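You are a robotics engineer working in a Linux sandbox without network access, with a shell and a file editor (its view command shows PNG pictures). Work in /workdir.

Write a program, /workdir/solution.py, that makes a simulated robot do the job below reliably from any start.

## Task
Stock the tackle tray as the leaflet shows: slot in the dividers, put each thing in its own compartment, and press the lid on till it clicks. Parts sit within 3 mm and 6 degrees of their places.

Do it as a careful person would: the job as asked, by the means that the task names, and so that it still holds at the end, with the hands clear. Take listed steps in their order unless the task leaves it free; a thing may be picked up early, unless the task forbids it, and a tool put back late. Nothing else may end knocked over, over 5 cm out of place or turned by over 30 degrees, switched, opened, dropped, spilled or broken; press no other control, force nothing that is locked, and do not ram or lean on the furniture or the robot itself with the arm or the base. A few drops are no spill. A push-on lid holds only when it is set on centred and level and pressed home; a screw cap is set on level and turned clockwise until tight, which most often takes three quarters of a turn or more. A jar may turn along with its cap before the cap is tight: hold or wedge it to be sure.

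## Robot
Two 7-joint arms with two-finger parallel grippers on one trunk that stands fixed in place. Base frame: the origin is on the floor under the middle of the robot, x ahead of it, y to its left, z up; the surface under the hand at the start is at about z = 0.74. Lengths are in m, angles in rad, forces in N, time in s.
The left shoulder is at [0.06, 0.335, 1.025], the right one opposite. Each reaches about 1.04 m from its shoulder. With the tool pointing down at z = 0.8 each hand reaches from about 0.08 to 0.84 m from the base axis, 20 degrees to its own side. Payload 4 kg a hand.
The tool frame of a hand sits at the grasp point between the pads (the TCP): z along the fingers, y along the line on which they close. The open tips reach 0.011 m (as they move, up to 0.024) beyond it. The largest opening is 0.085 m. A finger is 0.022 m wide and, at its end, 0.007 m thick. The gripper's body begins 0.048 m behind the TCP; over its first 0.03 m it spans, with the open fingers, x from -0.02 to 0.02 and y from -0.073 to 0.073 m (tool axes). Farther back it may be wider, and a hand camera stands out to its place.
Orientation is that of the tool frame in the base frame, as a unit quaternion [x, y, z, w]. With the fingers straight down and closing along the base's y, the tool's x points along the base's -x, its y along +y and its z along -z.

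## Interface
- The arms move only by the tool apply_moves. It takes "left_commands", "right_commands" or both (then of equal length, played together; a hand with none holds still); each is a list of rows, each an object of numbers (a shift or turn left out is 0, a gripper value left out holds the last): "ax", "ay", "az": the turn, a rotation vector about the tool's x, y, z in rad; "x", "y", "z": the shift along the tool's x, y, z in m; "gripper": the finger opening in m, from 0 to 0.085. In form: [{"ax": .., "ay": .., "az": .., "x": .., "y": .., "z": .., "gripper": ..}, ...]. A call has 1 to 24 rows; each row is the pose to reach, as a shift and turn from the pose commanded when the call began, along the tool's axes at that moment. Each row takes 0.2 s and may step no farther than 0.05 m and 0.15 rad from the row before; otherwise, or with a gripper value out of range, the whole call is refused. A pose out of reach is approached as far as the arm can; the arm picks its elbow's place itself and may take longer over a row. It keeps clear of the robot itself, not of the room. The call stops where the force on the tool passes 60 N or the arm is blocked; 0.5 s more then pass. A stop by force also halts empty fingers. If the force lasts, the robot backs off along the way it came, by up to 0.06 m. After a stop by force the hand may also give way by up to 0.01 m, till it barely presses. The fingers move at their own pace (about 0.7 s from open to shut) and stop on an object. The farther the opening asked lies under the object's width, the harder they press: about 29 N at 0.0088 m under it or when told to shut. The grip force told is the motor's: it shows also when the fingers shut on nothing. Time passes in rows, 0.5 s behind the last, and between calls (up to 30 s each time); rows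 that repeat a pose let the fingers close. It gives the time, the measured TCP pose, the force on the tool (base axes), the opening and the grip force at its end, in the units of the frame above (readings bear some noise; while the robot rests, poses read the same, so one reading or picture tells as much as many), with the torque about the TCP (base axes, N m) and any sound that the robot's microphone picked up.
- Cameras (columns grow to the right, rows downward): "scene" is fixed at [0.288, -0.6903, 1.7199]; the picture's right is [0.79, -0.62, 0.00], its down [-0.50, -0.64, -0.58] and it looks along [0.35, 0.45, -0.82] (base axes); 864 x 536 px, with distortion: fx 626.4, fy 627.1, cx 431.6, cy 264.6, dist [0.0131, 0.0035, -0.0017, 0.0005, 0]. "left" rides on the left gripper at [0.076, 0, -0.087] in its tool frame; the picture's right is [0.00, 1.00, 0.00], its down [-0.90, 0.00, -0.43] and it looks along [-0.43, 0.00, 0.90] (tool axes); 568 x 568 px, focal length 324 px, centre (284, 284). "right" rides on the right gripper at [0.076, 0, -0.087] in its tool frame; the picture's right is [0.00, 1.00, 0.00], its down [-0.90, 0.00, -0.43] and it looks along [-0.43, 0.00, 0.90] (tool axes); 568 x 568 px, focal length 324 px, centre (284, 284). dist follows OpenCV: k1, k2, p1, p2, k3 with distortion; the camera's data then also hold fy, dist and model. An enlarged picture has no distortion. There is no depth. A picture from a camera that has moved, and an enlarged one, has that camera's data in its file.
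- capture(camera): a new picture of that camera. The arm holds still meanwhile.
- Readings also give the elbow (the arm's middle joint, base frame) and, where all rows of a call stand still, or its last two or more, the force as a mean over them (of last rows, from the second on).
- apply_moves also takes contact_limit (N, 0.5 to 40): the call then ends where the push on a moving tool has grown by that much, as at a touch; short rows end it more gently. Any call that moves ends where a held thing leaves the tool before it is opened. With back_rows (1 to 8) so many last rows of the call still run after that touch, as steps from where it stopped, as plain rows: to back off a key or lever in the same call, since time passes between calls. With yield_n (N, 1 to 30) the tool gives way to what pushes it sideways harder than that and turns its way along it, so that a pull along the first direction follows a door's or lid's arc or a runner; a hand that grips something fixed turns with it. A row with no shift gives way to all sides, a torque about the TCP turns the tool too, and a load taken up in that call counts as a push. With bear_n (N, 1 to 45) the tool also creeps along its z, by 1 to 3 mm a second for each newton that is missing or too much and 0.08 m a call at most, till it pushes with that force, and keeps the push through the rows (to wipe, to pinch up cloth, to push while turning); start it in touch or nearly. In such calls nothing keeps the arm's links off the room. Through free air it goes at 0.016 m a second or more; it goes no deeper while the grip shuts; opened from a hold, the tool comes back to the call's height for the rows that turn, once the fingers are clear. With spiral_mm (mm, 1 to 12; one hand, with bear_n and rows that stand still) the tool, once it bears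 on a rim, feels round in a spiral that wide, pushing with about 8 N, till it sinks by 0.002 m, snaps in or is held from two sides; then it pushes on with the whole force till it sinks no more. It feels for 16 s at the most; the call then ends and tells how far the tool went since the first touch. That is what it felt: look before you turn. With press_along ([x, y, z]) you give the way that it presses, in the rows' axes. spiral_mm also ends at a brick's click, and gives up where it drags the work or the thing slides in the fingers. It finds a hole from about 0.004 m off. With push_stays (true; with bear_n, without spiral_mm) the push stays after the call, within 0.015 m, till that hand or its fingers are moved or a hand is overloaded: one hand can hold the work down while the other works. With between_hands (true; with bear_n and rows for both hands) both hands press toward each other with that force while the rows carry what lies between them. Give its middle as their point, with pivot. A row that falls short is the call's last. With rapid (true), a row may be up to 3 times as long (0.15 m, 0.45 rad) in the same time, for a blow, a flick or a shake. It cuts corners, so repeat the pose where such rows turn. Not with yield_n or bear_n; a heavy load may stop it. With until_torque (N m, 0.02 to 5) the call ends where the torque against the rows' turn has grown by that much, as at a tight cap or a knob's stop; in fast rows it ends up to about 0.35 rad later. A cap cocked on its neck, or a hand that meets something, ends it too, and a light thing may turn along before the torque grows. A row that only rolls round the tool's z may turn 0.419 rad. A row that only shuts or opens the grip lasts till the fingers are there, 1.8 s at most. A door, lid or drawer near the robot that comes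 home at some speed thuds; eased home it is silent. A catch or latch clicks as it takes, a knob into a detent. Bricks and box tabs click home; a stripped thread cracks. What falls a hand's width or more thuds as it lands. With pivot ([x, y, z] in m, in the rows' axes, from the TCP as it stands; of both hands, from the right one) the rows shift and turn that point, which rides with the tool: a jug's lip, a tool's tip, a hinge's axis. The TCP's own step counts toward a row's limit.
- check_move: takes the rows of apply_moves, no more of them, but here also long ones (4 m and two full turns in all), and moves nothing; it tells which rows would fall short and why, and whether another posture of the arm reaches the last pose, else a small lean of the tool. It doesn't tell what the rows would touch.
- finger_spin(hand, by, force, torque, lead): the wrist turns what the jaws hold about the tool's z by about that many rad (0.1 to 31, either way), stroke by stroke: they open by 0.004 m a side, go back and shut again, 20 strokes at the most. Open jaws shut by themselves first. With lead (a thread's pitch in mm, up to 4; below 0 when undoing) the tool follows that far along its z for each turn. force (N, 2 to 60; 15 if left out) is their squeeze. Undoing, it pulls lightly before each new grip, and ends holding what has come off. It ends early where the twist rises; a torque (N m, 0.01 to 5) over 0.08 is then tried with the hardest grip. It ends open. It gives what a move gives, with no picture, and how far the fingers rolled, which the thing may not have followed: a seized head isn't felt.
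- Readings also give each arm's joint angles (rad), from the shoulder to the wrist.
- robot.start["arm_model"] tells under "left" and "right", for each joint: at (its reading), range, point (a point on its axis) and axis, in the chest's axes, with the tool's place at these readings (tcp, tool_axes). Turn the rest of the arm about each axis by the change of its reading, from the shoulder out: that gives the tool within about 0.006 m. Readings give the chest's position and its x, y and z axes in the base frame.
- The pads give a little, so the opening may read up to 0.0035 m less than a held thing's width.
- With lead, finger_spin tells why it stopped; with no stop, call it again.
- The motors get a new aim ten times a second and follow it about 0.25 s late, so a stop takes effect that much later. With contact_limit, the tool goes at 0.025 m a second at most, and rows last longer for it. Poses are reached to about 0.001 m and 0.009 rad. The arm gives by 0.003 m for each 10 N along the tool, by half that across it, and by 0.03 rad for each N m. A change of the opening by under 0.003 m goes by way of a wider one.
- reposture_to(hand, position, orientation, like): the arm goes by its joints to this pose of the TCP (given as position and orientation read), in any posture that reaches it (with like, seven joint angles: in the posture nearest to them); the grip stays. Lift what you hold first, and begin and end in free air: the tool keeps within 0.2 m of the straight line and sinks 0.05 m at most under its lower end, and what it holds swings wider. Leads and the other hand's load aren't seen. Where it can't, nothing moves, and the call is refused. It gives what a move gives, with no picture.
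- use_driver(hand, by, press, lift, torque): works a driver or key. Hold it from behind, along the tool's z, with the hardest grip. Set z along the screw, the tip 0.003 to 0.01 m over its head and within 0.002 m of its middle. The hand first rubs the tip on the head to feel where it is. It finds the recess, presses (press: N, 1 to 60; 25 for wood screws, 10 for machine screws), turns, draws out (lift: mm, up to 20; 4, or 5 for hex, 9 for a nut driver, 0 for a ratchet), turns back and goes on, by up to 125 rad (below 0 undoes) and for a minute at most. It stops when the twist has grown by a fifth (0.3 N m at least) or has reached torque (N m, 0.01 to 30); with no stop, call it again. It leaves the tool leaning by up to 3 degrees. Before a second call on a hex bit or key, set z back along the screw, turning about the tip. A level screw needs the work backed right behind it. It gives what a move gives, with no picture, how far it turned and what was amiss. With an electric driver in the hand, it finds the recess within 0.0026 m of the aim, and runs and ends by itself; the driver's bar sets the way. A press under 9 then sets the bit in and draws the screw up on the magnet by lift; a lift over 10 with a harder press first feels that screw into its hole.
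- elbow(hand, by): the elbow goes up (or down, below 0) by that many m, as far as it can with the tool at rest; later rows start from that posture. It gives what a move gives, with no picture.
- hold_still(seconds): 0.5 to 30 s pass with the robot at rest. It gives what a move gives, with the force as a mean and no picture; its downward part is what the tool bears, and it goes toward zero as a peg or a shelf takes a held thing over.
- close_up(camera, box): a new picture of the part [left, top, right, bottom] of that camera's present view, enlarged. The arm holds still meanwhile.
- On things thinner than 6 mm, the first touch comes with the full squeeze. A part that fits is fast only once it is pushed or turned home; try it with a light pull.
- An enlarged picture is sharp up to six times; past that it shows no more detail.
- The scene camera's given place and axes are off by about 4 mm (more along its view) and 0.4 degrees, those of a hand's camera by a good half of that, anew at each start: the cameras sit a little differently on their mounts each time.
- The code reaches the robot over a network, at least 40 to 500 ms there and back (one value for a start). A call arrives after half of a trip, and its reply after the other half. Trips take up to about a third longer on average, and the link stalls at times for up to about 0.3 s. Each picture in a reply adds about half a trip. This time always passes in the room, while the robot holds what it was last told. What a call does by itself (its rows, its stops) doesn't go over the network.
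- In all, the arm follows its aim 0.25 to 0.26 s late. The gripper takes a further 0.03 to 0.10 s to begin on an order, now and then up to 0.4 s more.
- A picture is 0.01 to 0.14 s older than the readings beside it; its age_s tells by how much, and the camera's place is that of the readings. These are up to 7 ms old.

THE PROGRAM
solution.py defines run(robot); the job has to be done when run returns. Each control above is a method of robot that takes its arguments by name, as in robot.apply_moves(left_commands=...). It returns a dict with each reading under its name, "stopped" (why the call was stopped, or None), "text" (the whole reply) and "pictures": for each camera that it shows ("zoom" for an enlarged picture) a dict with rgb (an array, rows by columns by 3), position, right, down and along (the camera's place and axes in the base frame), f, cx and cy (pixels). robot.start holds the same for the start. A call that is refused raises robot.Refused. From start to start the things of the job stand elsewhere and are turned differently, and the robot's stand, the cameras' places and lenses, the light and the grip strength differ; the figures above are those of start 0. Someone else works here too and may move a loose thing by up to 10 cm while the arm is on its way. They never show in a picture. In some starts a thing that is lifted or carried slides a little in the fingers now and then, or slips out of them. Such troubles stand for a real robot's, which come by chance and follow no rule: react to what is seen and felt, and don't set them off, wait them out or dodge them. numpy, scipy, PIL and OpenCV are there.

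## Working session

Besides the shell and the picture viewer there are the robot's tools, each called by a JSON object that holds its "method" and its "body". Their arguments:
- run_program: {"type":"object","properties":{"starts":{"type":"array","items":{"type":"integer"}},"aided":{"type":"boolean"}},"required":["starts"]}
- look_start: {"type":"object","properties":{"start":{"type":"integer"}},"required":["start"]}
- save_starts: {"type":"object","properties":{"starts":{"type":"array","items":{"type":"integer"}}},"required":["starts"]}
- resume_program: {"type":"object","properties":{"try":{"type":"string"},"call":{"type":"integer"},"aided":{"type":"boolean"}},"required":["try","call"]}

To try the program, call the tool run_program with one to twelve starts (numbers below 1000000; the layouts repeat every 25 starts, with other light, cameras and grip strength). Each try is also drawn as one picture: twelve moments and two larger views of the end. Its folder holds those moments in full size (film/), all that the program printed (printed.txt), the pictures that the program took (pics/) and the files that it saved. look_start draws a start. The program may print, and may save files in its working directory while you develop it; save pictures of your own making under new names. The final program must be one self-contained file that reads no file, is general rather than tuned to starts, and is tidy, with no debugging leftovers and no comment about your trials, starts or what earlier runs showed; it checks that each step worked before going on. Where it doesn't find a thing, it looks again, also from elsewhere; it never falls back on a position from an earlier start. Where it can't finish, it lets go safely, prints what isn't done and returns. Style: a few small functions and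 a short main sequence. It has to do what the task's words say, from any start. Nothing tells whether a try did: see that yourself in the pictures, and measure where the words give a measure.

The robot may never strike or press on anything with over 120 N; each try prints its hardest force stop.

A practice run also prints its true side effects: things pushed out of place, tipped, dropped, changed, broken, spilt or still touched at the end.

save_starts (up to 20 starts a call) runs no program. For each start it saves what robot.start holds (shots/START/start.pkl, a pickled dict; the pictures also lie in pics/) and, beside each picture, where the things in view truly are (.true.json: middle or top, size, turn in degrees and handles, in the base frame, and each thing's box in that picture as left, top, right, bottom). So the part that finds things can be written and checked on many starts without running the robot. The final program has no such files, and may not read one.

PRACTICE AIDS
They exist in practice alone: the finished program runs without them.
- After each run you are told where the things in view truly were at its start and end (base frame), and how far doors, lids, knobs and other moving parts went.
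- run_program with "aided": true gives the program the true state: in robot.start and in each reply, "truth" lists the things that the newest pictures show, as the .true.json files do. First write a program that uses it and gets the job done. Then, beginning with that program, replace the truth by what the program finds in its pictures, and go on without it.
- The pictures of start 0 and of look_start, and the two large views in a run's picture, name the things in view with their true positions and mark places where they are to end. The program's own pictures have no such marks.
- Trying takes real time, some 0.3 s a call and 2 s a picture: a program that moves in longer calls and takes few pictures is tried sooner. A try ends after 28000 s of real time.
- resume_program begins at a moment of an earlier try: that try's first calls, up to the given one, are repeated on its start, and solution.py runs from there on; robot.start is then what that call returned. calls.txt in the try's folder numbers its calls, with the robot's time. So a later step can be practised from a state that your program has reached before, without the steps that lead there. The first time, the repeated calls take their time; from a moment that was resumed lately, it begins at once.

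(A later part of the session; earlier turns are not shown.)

```bash
cd /workdir && cat src/d_shape.py src/e_find.py
```

```text
# ---------------------------------------------------------------- what things look like

# A paint's direction in the plane of log(red/green) and log(blue/green), its spread (degrees) and least strength.
HUES = {"red": (-5, 14, 0.45), "pink": (34, 23, 0.3), "blue": (100, 62, 0.38), "yellow": (-84, 18, 0.45), "teal": (155, 20, 0.3),
        "green": (-138, 24, 0.48), "orange": (-38, 17, 0.75), "mat": (-148, 40, 0.12), "wood": (-42, 25, 0.25)}


def soft(value):
    return np.clip(0.5 + value, 0, 1).astype(np.float32)


def morph(image, operation, size):
    size = int(size) // 2 * 2 + 1
    return cv2.morphologyEx(image, operation, cv2.getStructuringElement(cv2.MORPH_ELLIPSE, (size, size)))


def paint_map(rgb, paint, scale):
    """How much each pixel looks like the paint, from 0 to 1; scale is in pixels per mm."""
    logs = np.log(cv2.GaussianBlur(rgb, (0, 0), max(0.6, 0.25 * scale)) + 6)
    light, chroma = logs.max(2), logs[..., 0] - logs[..., 1] + 1j * (logs[..., 2] - logs[..., 1])
    if paint in HUES:
        hue, spread, least = HUES[paint]
        chroma = chroma * np.exp(-1j * np.radians(hue))
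        likeness = soft(3 * (chroma.real / least - 1)) * soft((spread - abs(np.angle(chroma, deg=True))) / 6)
        return morph(likeness, cv2.MORPH_CLOSE, 3 * scale)
    if paint == "spot":
        return soft(morph(light, cv2.MORPH_BLACKHAT, 5 * scale) - 0.6)
    if paint == "edges":
        return soft(5 * morph(light, cv2.MORPH_GRADIENT, 5 * scale) - 1)
    if paint == "brass":
        golden = np.maximum(-chroma.imag - 0.9 * abs(chroma.real), 0)
        return morph(soft(7 * morph(golden, cv2.MORPH_TOPHAT, 3 * scale) - 1), cv2.MORPH_DILATE, 3 * scale)
    grey = soft((0.16 - abs(chroma - 0.02 - 0.02j)) / 0.12)
    light = light - np.median(light)
    if paint == "lead":
        return 0.6 * grey + 0.4 * soft(-2.5 * light - 0.6)
    return np.maximum(grey * soft(2 * light + 1), soft(3 * (logs.min(2) - np.median(logs.max(2))) - 0.5))


def lathe(profile, sides=24):
    """Corners of a body turned about z, from its profile of (z, radius) in mm."""
    angles = np.arange(sides) * 2 * np.pi / sides
    return 1e-3 * np.array([(r * np.cos(a), r * np.sin(a), z) for z, r in profile for a in angles])


def ball(radius):
    return lathe([(radius * np.cos(a), radius * np.sin(a)) for a in np.linspace(0.15, np.pi - 0.15, 11)])


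def skin(corners, count):
    """Samples of a convex body's surface: rows of point and normal, the normal as long as the sample's area."""
    middle, half = (corners.max(0) + corners.min(0)) / 2, np.ptp(corners, axis=0) / 2
    z, angle = np.linspace(1, -1, 2 * count + 1)[1::2], 2.39996 * np.arange(count)
    rays = half * np.c_[np.sqrt(1 - z * z) * np.cos(angle), np.sqrt(1 - z * z) * np.sin(angle), z]
    planes = ConvexHull(corners - middle).equations
    nearness = rays @ planes[:, :3].T / -planes[:, 3]
    normals, reach = planes[nearness.argmax(1), :3], 1 / nearness.max(1, keepdims=True)
    areas = 4 * np.pi / count * half.prod() * reach ** 2 / (rays * normals).sum(1, keepdims=True)
    return np.c_[middle + rays * reach, normals * areas]


@dataclass
class Shape:
    """A thing in its own frame, as it is to lie in the tray: z up, and x along it toward its head."""
    hull: np.ndarray
    patches: list                 # (paint, surface samples, weight); paint None is the thing's own colour
    grip: np.ndarray              # where the fingers take it
    depth: float                  # how far their tips go past that point
    width: float                  # across the fingers
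    opening: float                # at which the fingers let it go without wedging in its lane
    steady: bool                  # whether it rights itself from a slight tilt
    round: bool = True


def lure(profile, thickness, spot, eye, bill, grip, depth, opening):
    """A lure on its flank, with a white belly and bill toward y, and a dark spot and an eye on either side."""
    def pair(middle, radii):
        dome = skin(ball(1) * radii, 40)[:20] + 1e-3 * np.r_[middle, 0, 0, 0]
        return np.r_[dome, dome * [1, 1, -1, 1, 1, -1]]

    radius = max(ring[1] for ring in profile)
    hull = lathe(profile, 16)[:, ::-1] * [1, 1, thickness / 2 / radius]
    body = skin(hull, 600)
    belly = unit(body[:, 4:])[:, 0]
    plate = 1e-3 * np.array([(x, y + side, z * up) for x, y, z in bill for side in (-0.7, 0.7) for up in (-1, 1)])
    patches = [(None, body[belly < 0.7], 1), ("white", body[belly > 0.8], 1),
               ("white", skin(plate, 60), 2), ("edges", skin(ball(1.5) + plate[2:].mean(0), 20), 25),
               ("spot", np.r_[pair(*spot), pair(eye, (1.2, 1.2, 0.4))], 12), ("brass", pair(eye, (2.6, 2.6, 0.8)), 3)]
    return Shape(hull, patches, grip * X, depth, 2e-3 * radius, opening, steady=thickness < 1.5 * radius, round=False)


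def bobber():
    body, button = skin(ball(14.5), 500), skin(ball(3.3) + 0.0145 * Z, 120)
    patches = [(None, body[:250], 1), ("white", body[250:], 0.5), ("white", button[:45], 4)]
    return Shape(ball(14.5), patches, grip=0 * Z, depth=0.0063, width=0.029, opening=0.030, steady=False)


def sinker():
    hull = lathe([(-10, 8.5), (-8.7, 9.9), (-7, 10.4), (0, 9.2), (7, 7.2), (13.5, 3.3)])
    patches = [(None, skin(hull, 400), 1), ("brass", skin(ball(2) + 0.016 * Z, 40), 8)]
    return Shape(hull, patches, grip=-0.002 * Z, depth=0.007, width=0.0205, opening=0.025, steady=True)


def pot():
    cap, body = lathe([(4.2, 16.45), (10, 16.45), (10.8, 15.8)]), lathe([(-11, 15.3), (4.2, 15.8)])
    top, rest = skin(cap, 600), skin(body, 400)
    patches = [(None, top[unit(top[:, 3:])[:, 2] > -0.5], 1), ("white", rest[unit(rest[:, 3:])[:, 2] < 0.5], 0.5)]
    return Shape(np.r_[cap, body], patches, grip=0.008 * Z, depth=0.007, width=0.033, opening=0.037, steady=True)


MINNOW = lure([(-52, 1.6), (-38, 4.8), (-28, 6.5), (-18, 7.8), (-8, 8.8), (6, 9.5), (22, 9), (32, 7.9), (42, 5.6), (49, 1.8)],
              thickness=16.4, spot=[(14.3, -1.9, 7.9), (2.3, 1.2, 0.1)], eye=(40.3, -2.1, 6.2),
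              bill=[(46.3, 3.5, 3.3), (55.3, 8, 5.2)], grip=0.004, depth=0.007, opening=0.023)
CRANKBAIT = lure([(-31.6, 2), (-18, 7.5), (-8, 10.8), (0, 12.5), (6, 13), (12, 12.3), (17, 10.5), (22, 7.3), (25.5, 2.5)],
                 thickness=18, spot=[(5.7, -2.7, 8.6), (1.4, 1.8, 0.1)], eye=(20.6, -2.4, 7.2),
                 bill=[(23.7, 4.7, 4), (33.2, 9.3, 7)], grip=0.0135, depth=0.0057, opening=0.028)
BOBBER, SINKER, POT = bobber(), sinker(), pot()


class Evidence:
    """What one view says for and against poses of a shape near a point."""

    def __init__(self, view, shape, colour, point):
        self.shape, self.inverse, self.focal = shape, np.linalg.inv(view.pose), np.float32(view.focal)
        scale = 1e-3 * view.focal / np.linalg.norm(point - view.pose[:3, 3])
        length = int(1e3 * np.ptp(shape.hull, axis=0).max() * scale)
        side = length + int(70 * scale)
        corner = np.round(view.project(point) - side / 2)
        window = np.indices((side, side)).T + corner
        rgb, free = sample(view.rgb, window), sample(view.free, window).astype(np.float32)
        self.centre, self.patches = (view.centre - corner).astype(np.float32), []
        for paint, samples, weight in shape.patches:
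            likeness = paint_map(rgb, paint or colour, scale)
            likeness = (likeness - np.maximum(0.4, cv2.blur(likeness, (2 * length,) * 2))) * free
            self.patches.append((cv2.GaussianBlur(weight * likeness, (0, 0), 0.4 * scale), samples.astype(np.float32)))
        logs = cv2.GaussianBlur(np.log(rgb + 10), (0, 0), max(0.7, 0.4 * scale))
        slope = np.stack(np.gradient(logs, axis=(1, 0)), -1) * scale
        slope = np.take_along_axis(slope, (slope ** 2).sum(3, keepdims=True).argmax(2, keepdims=True), 2)[:, :, 0]
        self.slope = (slope / (np.linalg.norm(slope, axis=2, keepdims=True) + 0.15) * free[..., None]).astype(np.float32)

    def pixels(self, local, points):
        points = points.astype(np.float32) @ local[:, :3, :3].transpose(0, 2, 1) + local[:, None, :3, 3]
        return points[..., :2] * (self.focal / points[..., 2:]) + self.centre

    def agreement(self, poses):
        """For each pose, how well the paints and the outline agree with the view; each is about 1 at best."""
        local = (self.inverse @ poses).astype(np.float32)
        eye = -unit((local[:, None, :3, 3] @ local[:, :3, :3])[:, 0])
        paint = sum((sample(likeness, self.pixels(local, samples[:, :3])) * np.maximum(eye @ samples[:, 3:].T, 0)).sum(1)
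                    for likeness, samples in self.patches)
        hull = self.pixels(local, self.shape.hull)
        rim = np.take_along_axis(hull, (COMPASS @ hull.transpose(0, 2, 1)).argmax(2)[..., None], 1)
        sides = np.roll(rim, -1, 1) - rim
        edge = sum(abs((sample(self.slope, rim + k * sides)[..., ::-1] * sides) @ np.float32([1, -1])).sum(1) for k in (0.17, 0.5, 0.83))
        return paint / (0.45 * np.ptp(self.shape.hull, axis=0)[:2].prod()), edge / (2.2 * np.linalg.norm(sides, axis=2).sum(1))


COMPASS = np.float32([(np.cos(a), np.sin(a)) for a in np.arange(32) * np.pi / 16])
CHANCE = np.random.default_rng(0)


def jiggled(poses, spread, count):
    """So many random variations of each pose, most of them small."""
    steps = CHANCE.normal(size=(len(poses) * count, 6)) * CHANCE.random((len(poses) * count, 6)) ** 2 * spread
    return np.repeat(poses, count, 0) @ frame(steps[:, :3], turn(steps[:, 3:]))


def search(views, shape, colour, poses, spread, prior, rounds=30):
    """Climb from the poses to the one that agrees best with the views; gives it and its agreement with each."""
    evidence = [Evidence(view, shape, colour, poses[:, :3, 3].mean(0)) for view in views]

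    def merit(poses):
        return np.mean([sum(one.agreement(poses)) for one in evidence], axis=0) / 2 - prior(poses)

    values = merit(poses)
    for part in np.linspace(0, 1, rounds):
        keep = np.argsort(-values)[:int(40 * 0.06 ** part)]
        poses, values, count = poses[keep], values[keep], 240 // len(keep)
        tried = jiggled(poses, np.multiply(spread, 0.15 ** part), count)
        merits = merit(tried)
        best = merits.reshape(-1, count).argmax(1) + count * np.arange(len(keep))
        better = merits[best] > values
        poses[better], values[better] = tried[best[better]], merits[best[better]]
    pose = poses[values.argmax()]
    return pose, np.array([one.agreement(pose[None]) for one in evidence])[..., 0]


def foot(shape, poses):
    """The height of a shape's lowest point."""
    return poses[..., 2, 3] + (poses[..., 2, :3] @ shape.hull.T).min(-1)


def search_lying(views, shape, colour, point, ground=(TABLE, FLOOR), rounds=30):
    """The pose of a thing that lies near the point, any way up, on ground between two heights."""
    count = 1200
    rolls = CHANCE.uniform(-np.pi, np.pi, (count, 1)) * (np.arange(count)[:, None] % 3 > 0)
    poses = frame(point + CHANCE.normal(size=(count, 3)) * 0.005, turn(CHANCE.uniform(-np.pi, np.pi, (count, 1)) * Z) @ turn(rolls * X))
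    poses[:, 2, 3] += CHANCE.uniform(*ground, count) - foot(shape, poses)
    steadiness = 0.05 if shape.steady and np.ptp(ground) < 0.002 else 0.01

    def prior(poses):
        height, tilt = foot(shape, poses), np.arccos(np.clip(poses[:, 2, 2], -1, 1))
        afloat = abs(height - np.clip(height, ground[0] - 0.001, ground[1] + 0.001))
        return np.minimum(30 * afloat, 0.25) + steadiness * np.minimum(tilt / 0.12, 1)

    pose, agreement = search(views, shape, colour, poses, [0.005] * 3 + [0.6, 0.3, 0.3], prior, rounds)
    if shape.round or len(views) < 2:
        return pose, agreement
    # A lure has much the same outline when it is rolled over or turned end for end.
    turns = Rotation.from_euler("ZX", list(itertools.product((0, np.pi), np.arange(24) * np.pi / 12))).as_matrix()
    poses = np.r_[pose[None], jiggled(pose @ frame(axes=turns), [0.005, 0.001, 0.001, 0.2, 0.02, 0.02], 15)]
    return search(views, shape, colour, poses, [0.002] * 3 + [0.3, 0.05, 0.05], prior, 15)


# ---------------------------------------------------------------- finding the tackle

# Spots to look at, from the tray's middle.
BESIDE_TRAY = [(-0.3, -0.02), (-0.2, 0.1), (-0.35, 0.26), (-0.2, 0.34), (0.02, 0.32), (0.08, 0.16)]
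ELSEWHERE = [(0.14, 0.42), (-0.1, 0.5), (0, -0.06), (-0.18, -0.14)]


@dataclass(eq=False)
class Thing:
    name: str
    shape: Shape
    colour: str
    lane: int
    span: tuple                   # the slots between which its compartment lies
    pose: np.ndarray = None       # where it was last seen or put
    moves: int = 0
    corrections: int = 0
    doubted: bool = False         # whether the last look before gripping it missed it
    waits: bool = False           # whether it is left until its neighbours are out of the way
    done: bool = False

    @property
    def compartment(self):
        """The corners of its compartment, in the tray's frame."""
        ends = np.clip(SLOT * np.array(self.span) + (0.001, -0.001), WALL - TRAY_HALF[1], TRAY_HALF[1] - WALL)
        return box(((WALL - LANE) / 2, ends[0], FLOOR - RIM), ((LANE - WALL) / 2, ends[1], FLOOR - RIM)) + self.lane * LANE * X

    @property
    def place(self):
        """Its pose in the tray's frame: in the middle of its compartment, head to the left."""
        return frame(self.compartment.mean(0) - self.shape.hull[:, 2].min() * Z, turn(np.pi / 2 * Z))

    @property
    def grip(self):
        """The point at which the fingers take it; a pot is taken by whichever end is up."""
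        return placed(self.pose, self.shape.grip * (self.pose[2, 2] if self.shape is POT else 1))

    def houses(self, tray, pose):
        return (abs(between(tray, pose)[:2] - self.place[:2, 3]) < np.ptp(self.compartment, axis=0)[:2] / 2).all()

    def covers(self, point):
        if self.pose is None:
            return False
        rim = cv2.convexHull(np.float32(placed(self.pose, self.shape.hull)[:, :2]))
        return cv2.pointPolygonTest(rim, point[:2].tolist(), True) > -0.006

    def error(self, tray):
        """How far it is shifted and turned from its place."""
        shift, angle = between(tray @ self.place, self.pose).reshape(2, 3)
        return np.linalg.norm([shift * [1, 1, 0], swing(Z, self.pose[:3, 2]) if self.shape.round else angle], axis=1)


def leaflet():
    return [Thing("blue minnow", MINNOW, "blue", 1, (0, 3)), Thing("pink minnow", MINNOW, "pink", 1, (-3, 0)),
            Thing("red crankbait", CRANKBAIT, "red", 0, (1, 3)), Thing("yellow crankbait", CRANKBAIT, "yellow", 0, (-1, 1)),
            Thing("green crankbait", CRANKBAIT, "green", 0, (-3, -1)),
            Thing("first bobber", BOBBER, "red", -1, (2, 3)), Thing("second bobber", BOBBER, "red", -1, (1, 2)),
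            Thing("first sinker", SINKER, "lead", -1, (0, 1)), Thing("second sinker", SINKER, "lead", -1, (-1, 0)),
            Thing("split shot pot", POT, "lead", -1, (-2, -1)), Thing("swivel pot", POT, "blue", -1, (-3, -2))]


def bare_map(view, paint):
    """Where a view shows the bare mat, or the bare wood."""
    return paint_map(view.rgb, paint, 0) * (1 - np.max([paint_map(view.rgb, other, 1) for other in ("green", "yellow", "red")], axis=0))


def sightings(view, grid, where, shape, colour):
    """Likely poses of one kind of thing in a wide view, each with its agreement and how it stands out from the bench."""
    points, size, spots = grid.points(MAT + 0.008), 0.3 * shape.width / grid.cell, []
    for paint, most in ((colour, 6), ("white", 2))[:1 + (shape is POT or shape is BOBBER)]:      # these are white underneath
        likeness = sample(paint_map(view.rgb, paint, 1), view.project(points))
        response = (cv2.GaussianBlur(likeness, (0, 0), size) - cv2.GaussianBlur(likeness, (0, 0), 2.5 * size)) * view.shows(points)
        peaks = np.argwhere(where & (response > 0.12) & (response == ndimage.maximum_filter(response, int(0.03 / grid.cell))))
        spots += sorted(map(tuple, peaks), key=lambda peak: -response[peak])[:most]
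    bare = np.maximum(bare_map(view, "mat"), bare_map(view, "wood"))
    for pose, agreement in (search_lying([view], shape, colour, points[spot], rounds=12) for spot in spots):
        rim, inward = outline(view, pose, shape.hull)
        outside, inside = (sample(bare, view.project(placed(pose, rim)) + step * inward).mean() for step in (-5, 4))
        yield pose, agreement.mean(), outside - inside


class Tackle:
    """The things to be stocked, and a map of the bench round them."""

    def __init__(self, bench):
        self.bench, self.things, self.mistaken = bench, leaflet(), []
        self.origin = bench.tray[:3, 3] * [1, 1, 0]
        self.grid = Grid(self.origin + 0.1 * Y, np.array([0.36, 0.56]))
        self.mat, self.wood = np.zeros((2, *self.grid.shape), np.uint8)     # where they were seen bare
        self.ground = self.clutter = None

    def survey(self, spots, least=0.4, tray_too=True):
        """Look at spots of the bench for the things whose whereabouts are unknown."""
        views = []
        for x, y in spots:
            arm, point = self.bench.left if y > 0.02 else self.bench.right, self.origin + (x, y, MAT)
            self.bench.make_way(arm, point)
            arm.face(point, 0.32, slant=-0.2)
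            views.append(arm.snap())
        self.map_ground(views)
        extent = morph(self.mat, cv2.MORPH_DILATE, 100) | morph(self.wood, cv2.MORPH_DILATE, 50)
        tray = self.grid.fill(np.zeros_like(extent), placed(self.bench.tray, 1.15 * TRAY_RIM), 1)
        self.assign(views, [extent > tray] + [tray > 0] * tray_too, least)
        self.clutter[morph(self.heights(self.things), cv2.MORPH_DILATE, 25) > 0] = 0

    def seek(self, thing):
        """Look for a thing round where it was last, then all over the bench."""
        last, thing.pose = thing.pose, None
        if last is not None:
            self.mistaken.append((thing.shape, last))
            self.survey([last[:2, 3] - self.origin[:2]], least=0.55)
        if thing.pose is None:
            self.survey(CHANCE.normal(BESIDE_TRAY + ELSEWHERE, 0.02))

    def map_ground(self, views):
        """Chart the table, the mat, the rack and the leaflet; whatever else hides wood or mat is clutter."""
        grid = self.grid
        for view, (paint, bare, z) in itertools.product(views, (("mat", self.mat, MAT), ("wood", self.wood, TABLE))):
            seen = (sample(bare_map(view, paint), view.project(grid.points(z))) > 0.5) & view.shows(grid.points(z))
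            bare |= morph(seen.astype(np.uint8), cv2.MORPH_OPEN, 15)
        points, pieces = grid.points(TABLE), ndimage.label(self.mat)[0]
        self.ground = grid.fill(np.float32(points[..., 2]), points[pieces == np.bincount(pieces[pieces > 0]).argmax()], MAT)
        self.clutter = morph(1 - np.where(self.ground > (TABLE + MAT) / 2, self.mat, self.wood), cv2.MORPH_OPEN, 7)
        for pose in self.bench.rack:
            grid.fill(self.ground, placed(pose, HOLDER), MAT + 0.012)
        large = points[morph(self.clutter, cv2.MORPH_OPEN, 70) > 0] - self.origin
        behind = large[(large[:, 0] > 0.125) & (large[:, 0] < 0.26) & (abs(large[:, 1] - 0.22) < 0.12)]
        foot_x = behind[:, 0].min(initial=0.26)
        left_y = behind[behind[:, 0] < foot_x + 0.05, 1].max(initial=0.1) + 0.005
        for step in range(8):     # the leaflet leans back
            grid.fill(self.ground, self.origin + box((foot_x + 0.012 * step, -0.3, 0), (0.36, left_y, 0)), RIM + 0.033 * step)
        print('  leaflet',foot_x,left_y,[v.n for v in views])

    def heights(self, things):
        heights = np.zeros(self.grid.shape, np.float32)
        for corners in (placed(thing.pose, thing.shape.hull) for thing in things if thing.pose is not None):
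            self.grid.fill(heights, corners, corners[:, 2].max())
        return heights

    def assign(self, views, regions, least):
        """Give each lost thing the best sighting that no other thing accounts for."""
        leads = [(self.merit(thing, *sighting), sighting[0], thing)
                 for thing, view, region in itertools.product(self.things, views, regions) if thing.pose is None
                 for sighting in sightings(view, self.grid, region, thing.shape, thing.colour)]
        for merit, pose, thing in sorted(leads, key=lambda lead: -lead[0]):
            if merit > least and thing.pose is None and not any(other.covers(pose[:3, 3]) for other in self.things):
                thing.pose = pose
                print('  sighted',thing.name,round(merit,2),show(pose))

    def merit(self, thing, pose, agreement, contrast):
        """How much a sighting counts. A large thing goes before a small one that fits a part of it."""
        refuted = sum(shape is thing.shape and apart(pose, old)[0] < 0.02 for shape, old in self.mistaken)
        contrast = 0.3 if self.bench.in_tray(pose) else contrast
        return agreement + 0.4 * (contrast - 0.5) + 4 * (thing.shape.width - 0.025) - 0.08 * refuted

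    def ground_under(self, thing):
        """The lowest and the highest ground on which the thing may be lying."""
        if self.bench.in_tray(thing.pose):
            return FLOOR, FLOOR
        heights = self.grid.read(self.ground, placed(thing.pose, thing.shape.hull + 0.006 * unit(thing.shape.hull)))
        return min(heights.min(), MAT), min(heights.max(), MAT + 0.012)

    def inspect(self, thing):
        """Measure a thing's pose in two close views; tells whether it is there."""
        point, views = thing.pose[:3, 3], []
        arm, inside = self.bench.arm_for(point), self.bench.in_tray(thing.pose)
        twists = np.array([1.57, -1.57]) - bearing(point - arm.shoulder) if inside else np.array([1.9, -1.9])
        for twist in sorted(twists, key=lambda twist: -twist * arm.roll(arm.aim)):
            arm.face(point, 0.19, twist, -0.27 if inside else -0.35)
            views.append(arm.snap(point, np.ptp(thing.shape.hull, axis=0).max() + 0.08))
        pose, agreement = search_lying(views, thing.shape, thing.colour, point, self.ground_under(thing))
        if agreement.mean() < 0.75 and thing.colour != "lead":       # it may have come to rest on top of something
            perched = search_lying(views, thing.shape, thing.colour, point, (MAT, RIM))
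            if perched[1].mean() > agreement.mean() + 0.1:
                pose, agreement = perched
        print('  inspect',arm.side,[v.n for v in views],show(pose),'tilt',round(tilt(pose)),'moved',(pose-thing.pose)[:3,3]*1e3,agreement.ravel());note('inspect',thing.name,views,pose)
        if agreement.mean() < 0.52 or agreement[:, 1].mean() < 0.66:
            return False
        thing.pose = pose
        if inside:
            self.bench.tray = self.bench.refit_tray(*views)
            for twin in self.things:
                if twin.shape is thing.shape and twin.colour == thing.colour and not twin.done and twin.houses(self.bench.tray, pose):
                    thing.span, twin.span = twin.span, thing.span
        return True
```

```bash
cd /workdir && cat src/f_move.py
```

```text
# ---------------------------------------------------------------- moving the tackle

LANE_GAP = 0.028                  # the widest opening at which the fingers go freely into a lane
ALLEY = TRAY_HALF + 0.028         # how far from the tray's middle things are carried round it


class Relief:
    """Heights of all that a hand has to clear when it moves one thing."""

    def __init__(self, tackle, thing):
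        tray, self.grid = tackle.bench.tray, tackle.grid
        ground = self.grid.fill(tackle.ground.copy(), placed(tray, TRAY_RIM), RIM)
        for other in tackle.things:
            if other is thing or other.houses(tray, thing.pose):
                self.grid.fill(ground, placed(tray, other.compartment), FLOOR)
        for ribs in placed(tray, RIBS):
            self.grid.fill(ground, ribs, RIM)
        self.solid = np.maximum(ground, tackle.heights(set(tackle.things) - {thing}))
        self.roomy = morph(np.maximum(self.solid, tackle.clutter * np.float32(MAT + 0.012)), cv2.MORPH_DILATE, 11)

    def overlap(self, poses, gap):
        """How far the hand would have to rise to clear what is solid, and to have room to spare."""
        boxes = np.array(hand_boxes(gap))
        middles, backs = (boxes[:, None] + boxes[:, :, None]) / 2, np.linspace(boxes[2:4, ::2], boxes[2:4, 1::2], 7)
        points = np.unique(np.r_[middles.reshape(-1, 3), backs.reshape(-1, 3)].round(4), axis=0)
        points = points @ poses[:, :3, :3].transpose(0, 2, 1) + poses[:, None, :3, 3]
        return [np.maximum((self.grid.read(heights, points) - points[..., 2]).max(1) + 0.0012, 0) for heights in (self.solid, self.roomy)]

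    def distances(self):
        """From either shoulder to each cell."""
        return np.array([np.linalg.norm((self.grid.points(0) - shoulder)[..., :2], axis=2) for shoulder in SHOULDER.values()])

    def way_out(self, thing):
        """The short, unobstructed way along the ground that gives a thing the most room, within reach."""
        corners = placed(thing.pose, thing.shape.hull)
        free = self.roomy < corners[:, 2].min() + 0.006
        room = self.grid.cell * (np.minimum(ndimage.distance_transform_edt(free), 30) - 5 * ndimage.distance_transform_edt(~free))
        merit = room - 2 * np.maximum(self.distances().min(0) - 0.8, 0)
        return max(np.pad(0.025 * COMPASS, ((0, 0), (0, 1))),
                   key=lambda way: sum(self.grid.read(merit, corners + part * way).sum() for part in (0.3, 0.6, 1)))

    def free_spot(self):
        """A point of the mat with room round it, in reach of both arms."""
        points = self.grid.points(MAT)
        room = ndimage.distance_transform_edt(abs(self.roomy - MAT) < 0.001) * self.grid.cell
        stretch = self.distances().max(0)
        merit = np.minimum(room, 0.07) - 0.02 * stretch - 2 * np.maximum(stretch - 0.68, 0)
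        return points[np.unravel_index(merit.argmax(), merit.shape)]


@dataclass
class Move:
    cost: float
    arm: Arm
    gap: float
    pick: np.ndarray
    put: np.ndarray


def attitudes(heading):
    """Tool axes for headings all round, with every lean across and along the fingers."""
    angles = itertools.product(heading + np.arange(24) * np.pi / 12, np.linspace(-0.45, 0.45, 19), np.linspace(-1, 1, 21))
    return Rotation.from_euler("ZXY", list(angles)).as_matrix() @ attitude(0)


def awkwardness(arm, poses):
    return 2 * poses[:, 2, 0] ** 2 + 5 * poses[:, 2, 1] ** 2 + 20 * np.maximum(arm.stretch(poses) - 0.7, 0)


def grasps(arm, relief, shape, point, axes, gap):
    """The tool poses that can straddle a shape's grip point, raised clear of what lies around, and their costs."""
    poses = pinch(point + shape.depth * axes[:, :, 2], axes, shape.width)
    poses = poses[arm.serves(poses)]
    lift, roomy = np.maximum(relief.overlap(poses, gap), relief.overlap(poses, shape.width))
    poses[:, 2, 3] += lift
    loss = (lift[:, None] * abs(poses[:, 2, :3]) / [0.01, 0.003, shape.depth]).max(1)      # of the pads' hold on the point
    costs = 5 * loss ** 2 + np.minimum(roomy - lift, 0.015) / 0.006 + awkwardness(arm, poses) + 0.02 * arm.roll(poses) ** 2
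    return poses[loss < 0.9], costs[loss < 0.9]


def picks(bench, arm, relief, thing):
    """The ways for an arm to take a thing: tool poses, costs and openings, cheapest first."""
    shape, point, found = thing.shape, thing.grip, []
    axis, gaps = thing.pose[:3, 2 if shape.round else 0], shape.width + np.array([0.004, 0.008, 0.014] + [0.026, 0.044] * (not shape.round))
    if bench.in_tray(thing.pose):
        aside = between(bench.tray, frame(point))[0]
        point = point + np.clip(LANE * round(aside / LANE) - aside, -0.002, 0.002) * bench.tray[:3, 0]
        gaps[0] = min(gaps[0], max(LANE_GAP, shape.opening - 0.002))
    axes = attitudes(bearing(axis if abs(axis[2]) < 0.998 else bench.tray[:, 0]))
    body = (placed(thing.pose, skin(shape.hull, 150)[:, :3]) - point) @ axes
    breadth = 2 * (abs(body[..., 1]) * (abs(body[..., 0]) < 0.012)).max(1)       # of what comes between the fingers
    for gap in gaps:
        square = (abs(axes[:, :, 1] @ axis) < 0.07) | (breadth < gap - 0.005) & (not shape.round)
        poses, costs = grasps(arm, relief, shape, point, axes[square], gap)
        costs += 0.008 / np.clip(gap - shape.width, 0.004, 0.014) + 12 * abs(poses[:, :3, 1] @ axis)
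        costs += 0.3 * min(thing.moves, 3) * CHANCE.random(len(costs))
        found.append((poses, costs, np.full(len(costs), gap)))
    poses, costs, gaps = map(np.concatenate, zip(*found))
    best = np.argsort(costs)[:1500]
    return poses[best], costs[best], gaps[best]


def moves_into_tray(arm, relief, thing, place, poses, costs, gaps):
    """The best ways to lay the thing straight into its place, the fingers closing across the lane."""
    holds = np.linalg.inv(thing.pose) @ poses
    for side in (1, -1):
        spin = wrap(side * np.pi / 2 - bearing(holds[:, :, 1]))
        puts = place @ frame(axes=turn(spin[:, None] * Z)) @ holds
        fits = arm.serves(puts) & (relief.overlap(puts, min(thing.shape.width, 0.024))[0] < 0.003)
        total = costs + 10 * awkwardness(arm, puts) + 0.5 * (puts[:, 1, 0] * arm.shoulder[1] < 0)
        total = np.where(fits & (thing.shape.round | (abs(spin) < 0.07)), total, np.inf)
        best = total.argmin()
        yield Move(total[best], arm, gaps[best], poses[best], puts[best])


def moves_onto_mat(arm, relief, thing, spot, poses, costs, gaps):
    """The best way to lay the thing on the free spot, as near to right way up as one move can bring it."""
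    shape = thing.shape
    point = spot + (shape.grip[2] - shape.hull[:, 2].min()) * Z
    puts, put_costs = grasps(arm, relief, shape, point, attitudes(0), shape.width + 0.006)
    length = np.ptp(shape.hull[:, 0])
    beds = point + np.linspace(-0.6, 0.6, 7)[:, None, None] * length * unit(np.cross(Z, puts[:, :3, 1]))
    put_costs += 4 * (abs(relief.grid.read(relief.roomy, beds) - MAT) > 0.001).sum(0)
    held = np.linalg.inv(poses) @ thing.pose
    ahead, aside, up = (held[:, :3, k] @ puts[:, 2, :3].T for k in range(3))
    if shape.round:
        amiss = 15 * np.arctan2(np.hypot(ahead, aside), up)
    else:
        pitch = np.arctan2(abs(ahead), np.hypot(aside, up))
        amiss = 15 * np.arctan2(abs(aside), up) + 300 * length * pitch + 1 - held[:, :3, 0] @ puts[:, 1, :3].T
    total = costs[:, None] + put_costs + amiss + 2 * thing.moves + 3
    if total.size:
        pick, put = np.unravel_index(total.argmin(), total.shape)
        rise = max(MAT - foot(shape, puts[put] @ held[pick]), -0.003)
        yield Move(total.min(), arm, gaps[pick], poses[pick], shifted(puts[put], rise * Z))


def moves_for(bench, relief, thing, spot=None):
    for arm in (bench.left, bench.right):
        ways = picks(bench, arm, relief, thing)
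        if len(ways[0]):
            yield from moves_into_tray(arm, relief, thing, bench.tray @ thing.place, *ways)
            if spot is not None:
                yield from moves_onto_mat(arm, relief, thing, spot, *ways)


def plan(tackle, thing):
    """The cheapest move that brings the thing into its place or nearer to that, if there is any."""
    bench, relief = tackle.bench, Relief(tackle, thing)
    spot = relief.free_spot()
    handy = replace(thing, pose=frame(spot - thing.shape.hull[:, 2].min() * Z, thing.place[:3, :3]))
    onward = min([30] + [move.cost for move in moves_for(bench, relief, handy)])       # saved by going straight in
    moves = [replace(move, cost=move.cost - onward * bench.in_tray(move.put)) for move in moves_for(bench, relief, thing, spot)]
    print('  plan',[(m.arm.side[0],round(float(m.cost),1)) for m in moves],'spot',spot,round(onward,1))
    return min((move for move in moves if move.cost < np.inf), key=lambda move: move.cost, default=None)


def track(views, thing, expected, leeway):
    """The thing's pose near the expected one, and how well it agrees with the views."""
    def prior(poses):
        steps = np.linalg.inv(expected) @ poses
        steps = np.c_[steps[:, :3, 3], Rotation.from_matrix(steps[:, :3, :3]).as_rotvec()] / leeway
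        return 0.03 * np.log1p(steps ** 2).sum(1)

    poses = np.r_[expected[None], jiggled(expected[None], 2 * np.array(leeway), 300)]
    pose, agreement = search(views, thing.shape, thing.colour, poses, leeway, prior, 20)
    print('  track',[v.n for v in views],between(expected,pose)*[1e3,1e3,1e3,57.3,57.3,57.3],agreement.ravel());note('track',thing.name,views,pose)
    return pose, agreement.mean()


def pick_up(bench, thing, move):
    """Take the thing, after a last look from just above it; gives its pose in the tool's frame."""
    arm, inside = move.arm, bench.in_tray(thing.pose)
    bench.make_way(arm, thing.pose[:3, 3])
    hover = nudged(move.pick, [0, 0, -0.045 if inside else -0.03, 0, 0, 0])
    arm.travel(hover, gap=move.gap)
    arm.home_in(hover)
    if not inside:
        pose, agreement = track([arm.snap()], thing, thing.pose, [0.002] * 3 + [0.03] * 3)
        if (agreement < 0.35 or apart(pose, thing.pose)[0] > 0.004) and not thing.doubted:
            thing.doubted = True
            raise Trouble(f"the {thing.name} has moved")
    thing.doubted = False
    arm.take(move.pick, thing.shape.width)
    print('  took',round(arm.gap*1e3,1),between(move.pick,arm.pose)*1e3,arm.force)
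    return centred(np.linalg.inv(arm.pose) @ thing.pose)


def centred(held):
    """The pads draw what they hold to the middle between them."""
    return shifted(held, -held[1, 3] * Y)


def aim_at_place(bench, thing, move, held):
    """Measure how the thing sits in the fingers; gives the tool pose that lays it in its place."""
    arm = move.arm
    views = bench.two_views(arm, (arm.pose @ held)[:3, 3], 0.15)
    pose, _ = track(views, thing, arm.pose @ held, [0.003] * 3 + [0.06] * 3)
    held, place = centred(np.linalg.inv(arm.pose) @ pose), bench.tray @ thing.place
    laid = move.put @ held
    amiss = swing(laid[:3, 2], Z) if thing.shape.round else turn_of(place @ np.linalg.inv(laid))
    put = move.put @ frame(axes=turn(np.clip(amiss @ move.put[:3, :3], [-0.02, -0.2, -0.1], [0.02, 0.2, 0.1])))
    put = shifted(put, (place - put @ held)[:3, 3])
    if thing.shape is POT:        # the fingers cannot follow it down, so it drops the last bit
        put[2, 3] = RIM + tip_length(arm.gap) - 0.004
    return put


def bring_round(bench, arm, thing, goal):
    """Carry a thing round the tray and in by its own lane, not over the other compartments."""
    start, (x, y) = arm.aim, between(bench.tray, arm.aim)[:2]
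    if thing.lane < 0:
        corners = [(-ALLEY[0], ALLEY[1])] * int(x > -ALLEY[0] and y > TRAY_HALF[1]) + [(-ALLEY[0], thing.place[1, 3])]
    else:
        corners = [(-ALLEY[0], ALLEY[1])] * int(x < 0 and y < TRAY_HALF[1]) + [(thing.place[0, 3], ALLEY[1])]
    if bench.in_tray(start) or x > -TRAY_HALF[0] and y < TRAY_HALF[1]:
        return arm.travel(goal)
    points = np.r_[start[None, :3, 3], placed(bench.tray, np.pad(corners, ((0, 0), (0, 1)))), goal[None, :3, 3]] * [1, 1, 0]
    run = np.r_[0, np.cumsum(np.linalg.norm(np.diff(points, axis=0), axis=1))]
    angles = arm.angles(start) + np.outer(np.minimum(run / run[-2], 1), arm.angles(goal) - arm.angles(start))
    route = [frame(point + (TRAVEL - 0.015) * Z, attitude(angle[0], angle[1:])) for point, angle in zip(points, angles)]
    arm.move(*map(arm.eased, route), goal)


def lay_in_tray(bench, thing, move, held):
    arm = move.arm
    bring_round(bench, arm, thing, shifted(move.put, 0.052 * Z))
    for _ in range(3):
        put = aim_at_place(bench, thing, move, held)
        arm.move(shifted(put, 0.045 * Z), pace=0.005)
        arm.home_in(shifted(put, 0.045 * Z), 0.0005)
        if arm.lower(put, -0.004) < 0.006:
            arm.home_in(shifted(put, 0.004 * Z))
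            arm.lower(put, 0.002)
        print('  laid',(arm.pose-put)[:3,3]*1e3,arm.force,round(arm.gap*1e3,1),extra(arm))
        if (arm.pose - put)[2, 3] < 0.006:
            thing.pose = bench.tray @ thing.place
            return arm.release(thing.shape.opening)
        arm.move(shifted(arm.aim, (put[2, 3] + 0.052 - arm.aim[2, 3]) * Z), pace=0.008)
    raise Trouble(f"the {thing.name} does not go down into its compartment")


def lay_on_mat(bench, thing, move, held):
    arm = move.arm
    bench.make_way(arm, move.put[:3, 3])
    arm.travel(shifted(move.put, 0.02 * Z))
    if arm.lower(move.put, 0.008) > 0.01:
        raise Trouble("something lies in the way on the mat")
    print('  staged',(arm.pose-move.put)[:3,3]*1e3,arm.force,round(arm.gap*1e3,1))
    thing.pose = arm.pose @ held
    arm.release(thing.shape.width + 0.008)


def carry(bench, thing, move):
    held = pick_up(bench, thing, move)
    try:
        (lay_in_tray if bench.in_tray(move.put) else lay_on_mat)(bench, thing, move, held)
    except Slip:
        thing.pose = move.arm.pose @ held
        thing.pose[2, 3] = MAT + 0.01
        raise


def drag(tackle, thing, way, angle=0.0):
    """Press the finger tips on a thing's back and draw it that way along the ground, turning it by the angle."""
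    shape, arm, relief, ways = thing.shape, tackle.bench.arm_for(thing.grip), Relief(tackle, thing), []
    top = np.r_[thing.grip[:2], placed(thing.pose, shape.hull)[:, 2].max()]
    way = way + (turn(angle * Z) - np.eye(3)) @ (top - thing.pose[:3, 3])
    axis = np.cross(Z, unit(way)) if shape.round else thing.pose[:3, 0]
    axes = attitudes(bearing(tackle.bench.tray[:, 0] if shape.round else axis))
    for gap, offset in [(share * shape.width, 0) for share in (0.7, 0.5, 0.3)] + [(0, offset) for offset in (0, 0.003, 0.006)]:
        lowest = -0.011 * np.clip(8 * axes[:, 2:, 0], -1, 1) * axes[:, :, 0]      # of a leaning finger's tip
        poses = pinch(top + offset * unit(way) - lowest, axes, gap)
        poses = poses[arm.serves(poses) & (abs(poses[:, 2, 1]) < 0.25)]
        costs = 1000 * relief.overlap(poses, gap)[0] + 10 * awkwardness(arm, poses) + 3 * abs(poses[:, :3, 1] @ axis) + 100 * (offset - gap)
        ways += zip(costs + 0.02 * arm.roll(poses) ** 2, itertools.repeat(gap), poses)
    if not ways:
        raise Trouble(f"the {thing.name} is out of reach")
    cost, gap, pose = min(ways, key=lambda way: way[0])
    arm.travel(shifted(pose, 0.025 * Z), gap=gap)
    arm.home_in(shifted(pose, 0.025 * Z))
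    arm.feel(shifted(pose, -0.012 * Z), limit=2, pace=0.002)
    print('  drag',arm.side,round(cost,1),gap,att(pose),way*1e3,round(np.degrees(angle),1),(arm.pose-pose)[:3,3]*1e3,arm.force)
    with suppress(Slip):          # the robot may take the thing for one that it holds
        if (arm.pose - pose)[2, 3] < 0.006:
            goal = shifted(spun(arm.pose, angle), way - 0.0005 * Z)
            arm.move(shifted(arm.pose, -0.0005 * Z), goal, pace=0.003)
            arm.home_in(goal)
            print('  dragged',(arm.pose-goal)[:3,3]*1e3,arm.force)
        arm.move(arm.eased(shifted(arm.aim, 0.04 * Z)), pace=0.008, rest=0)


def advance(tackle, thing, patience):
    """Look at a thing and make one move with it, unless it is in its place or a move costs more than the patience."""
    bench = tackle.bench
    if thing.pose is None or not tackle.inspect(thing):
        return tackle.seek(thing)
    host = next((other for other in tackle.things if other.houses(bench.tray, thing.pose)), None)
    error, place = thing.error(bench.tray), bench.tray @ (host or thing).place
    if host is thing: print('  error',round(error[0]*1e3,1),round(np.degrees(error[1]),1),between(place,thing.pose)*[1e3,1e3,1e3,57.3,57.3,57.3])
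    if host is thing and ((error < 0.85 * TOLERANCE).all() or thing.corrections > 4):
        thing.done = True
        return
    thing.corrections += host is thing
    move = plan(tackle, thing)
    thing.waits = not bench.in_tray(thing.pose) and (move.cost if move else np.inf) > patience
    if thing.waits:
        return
    thing.moves += 1
    lies_flat = host is thing and thing.pose[2, 2] > np.cos(0.85 * TOLERANCE[1]) and error[1] < np.pi / 2
    if move and (thing.shape is SINKER or not lies_flat):
        print('  move',move.arm.side,round(move.cost,1),round(move.gap,3),'pick',att(move.pick),'put',att(move.put))
        carry(bench, thing, move)
    elif host:
        askew = 0 if thing.shape.round else wrap(2 * (bearing(place[:, 0]) - bearing(thing.pose[:, 0]))) / 2
        drag(tackle, thing, (place - thing.pose)[:3, 3] * [1, 1, 0], askew)
    else:
        drag(tackle, thing, Relief(tackle, thing).way_out(thing))


def stow(tackle, thing, patience):
    """Work on one thing until it is in its place or had better wait for more room."""
    thing.waits = False
    for spent in range(10):
        if thing.done or thing.waits:
            return
        print(thing.name,patience,spent,'t',round(max(tackle.bench.left.reply['t'],tackle.bench.right.reply['t'])),clock())
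        tackle.bench.attempt(advance, tackle, thing, patience - 2 * spent, tries=1)


def stock(tackle):
    """Bring the things into their places, the easy ones first. After any mishap, look them all over again."""
    bench = tackle.bench
    if not bench.attempt(tackle.survey, BESIDE_TRAY, 0.4, False):
        return
    for _ in range(3):
        mishaps = bench.mishaps
        for thing in tackle.things:
            thing.done = False
        for patience, thing in itertools.product((12, 27, np.inf), reversed(tackle.things)):
            stow(tackle, thing, patience)
        if bench.mishaps == mishaps:
            return
```

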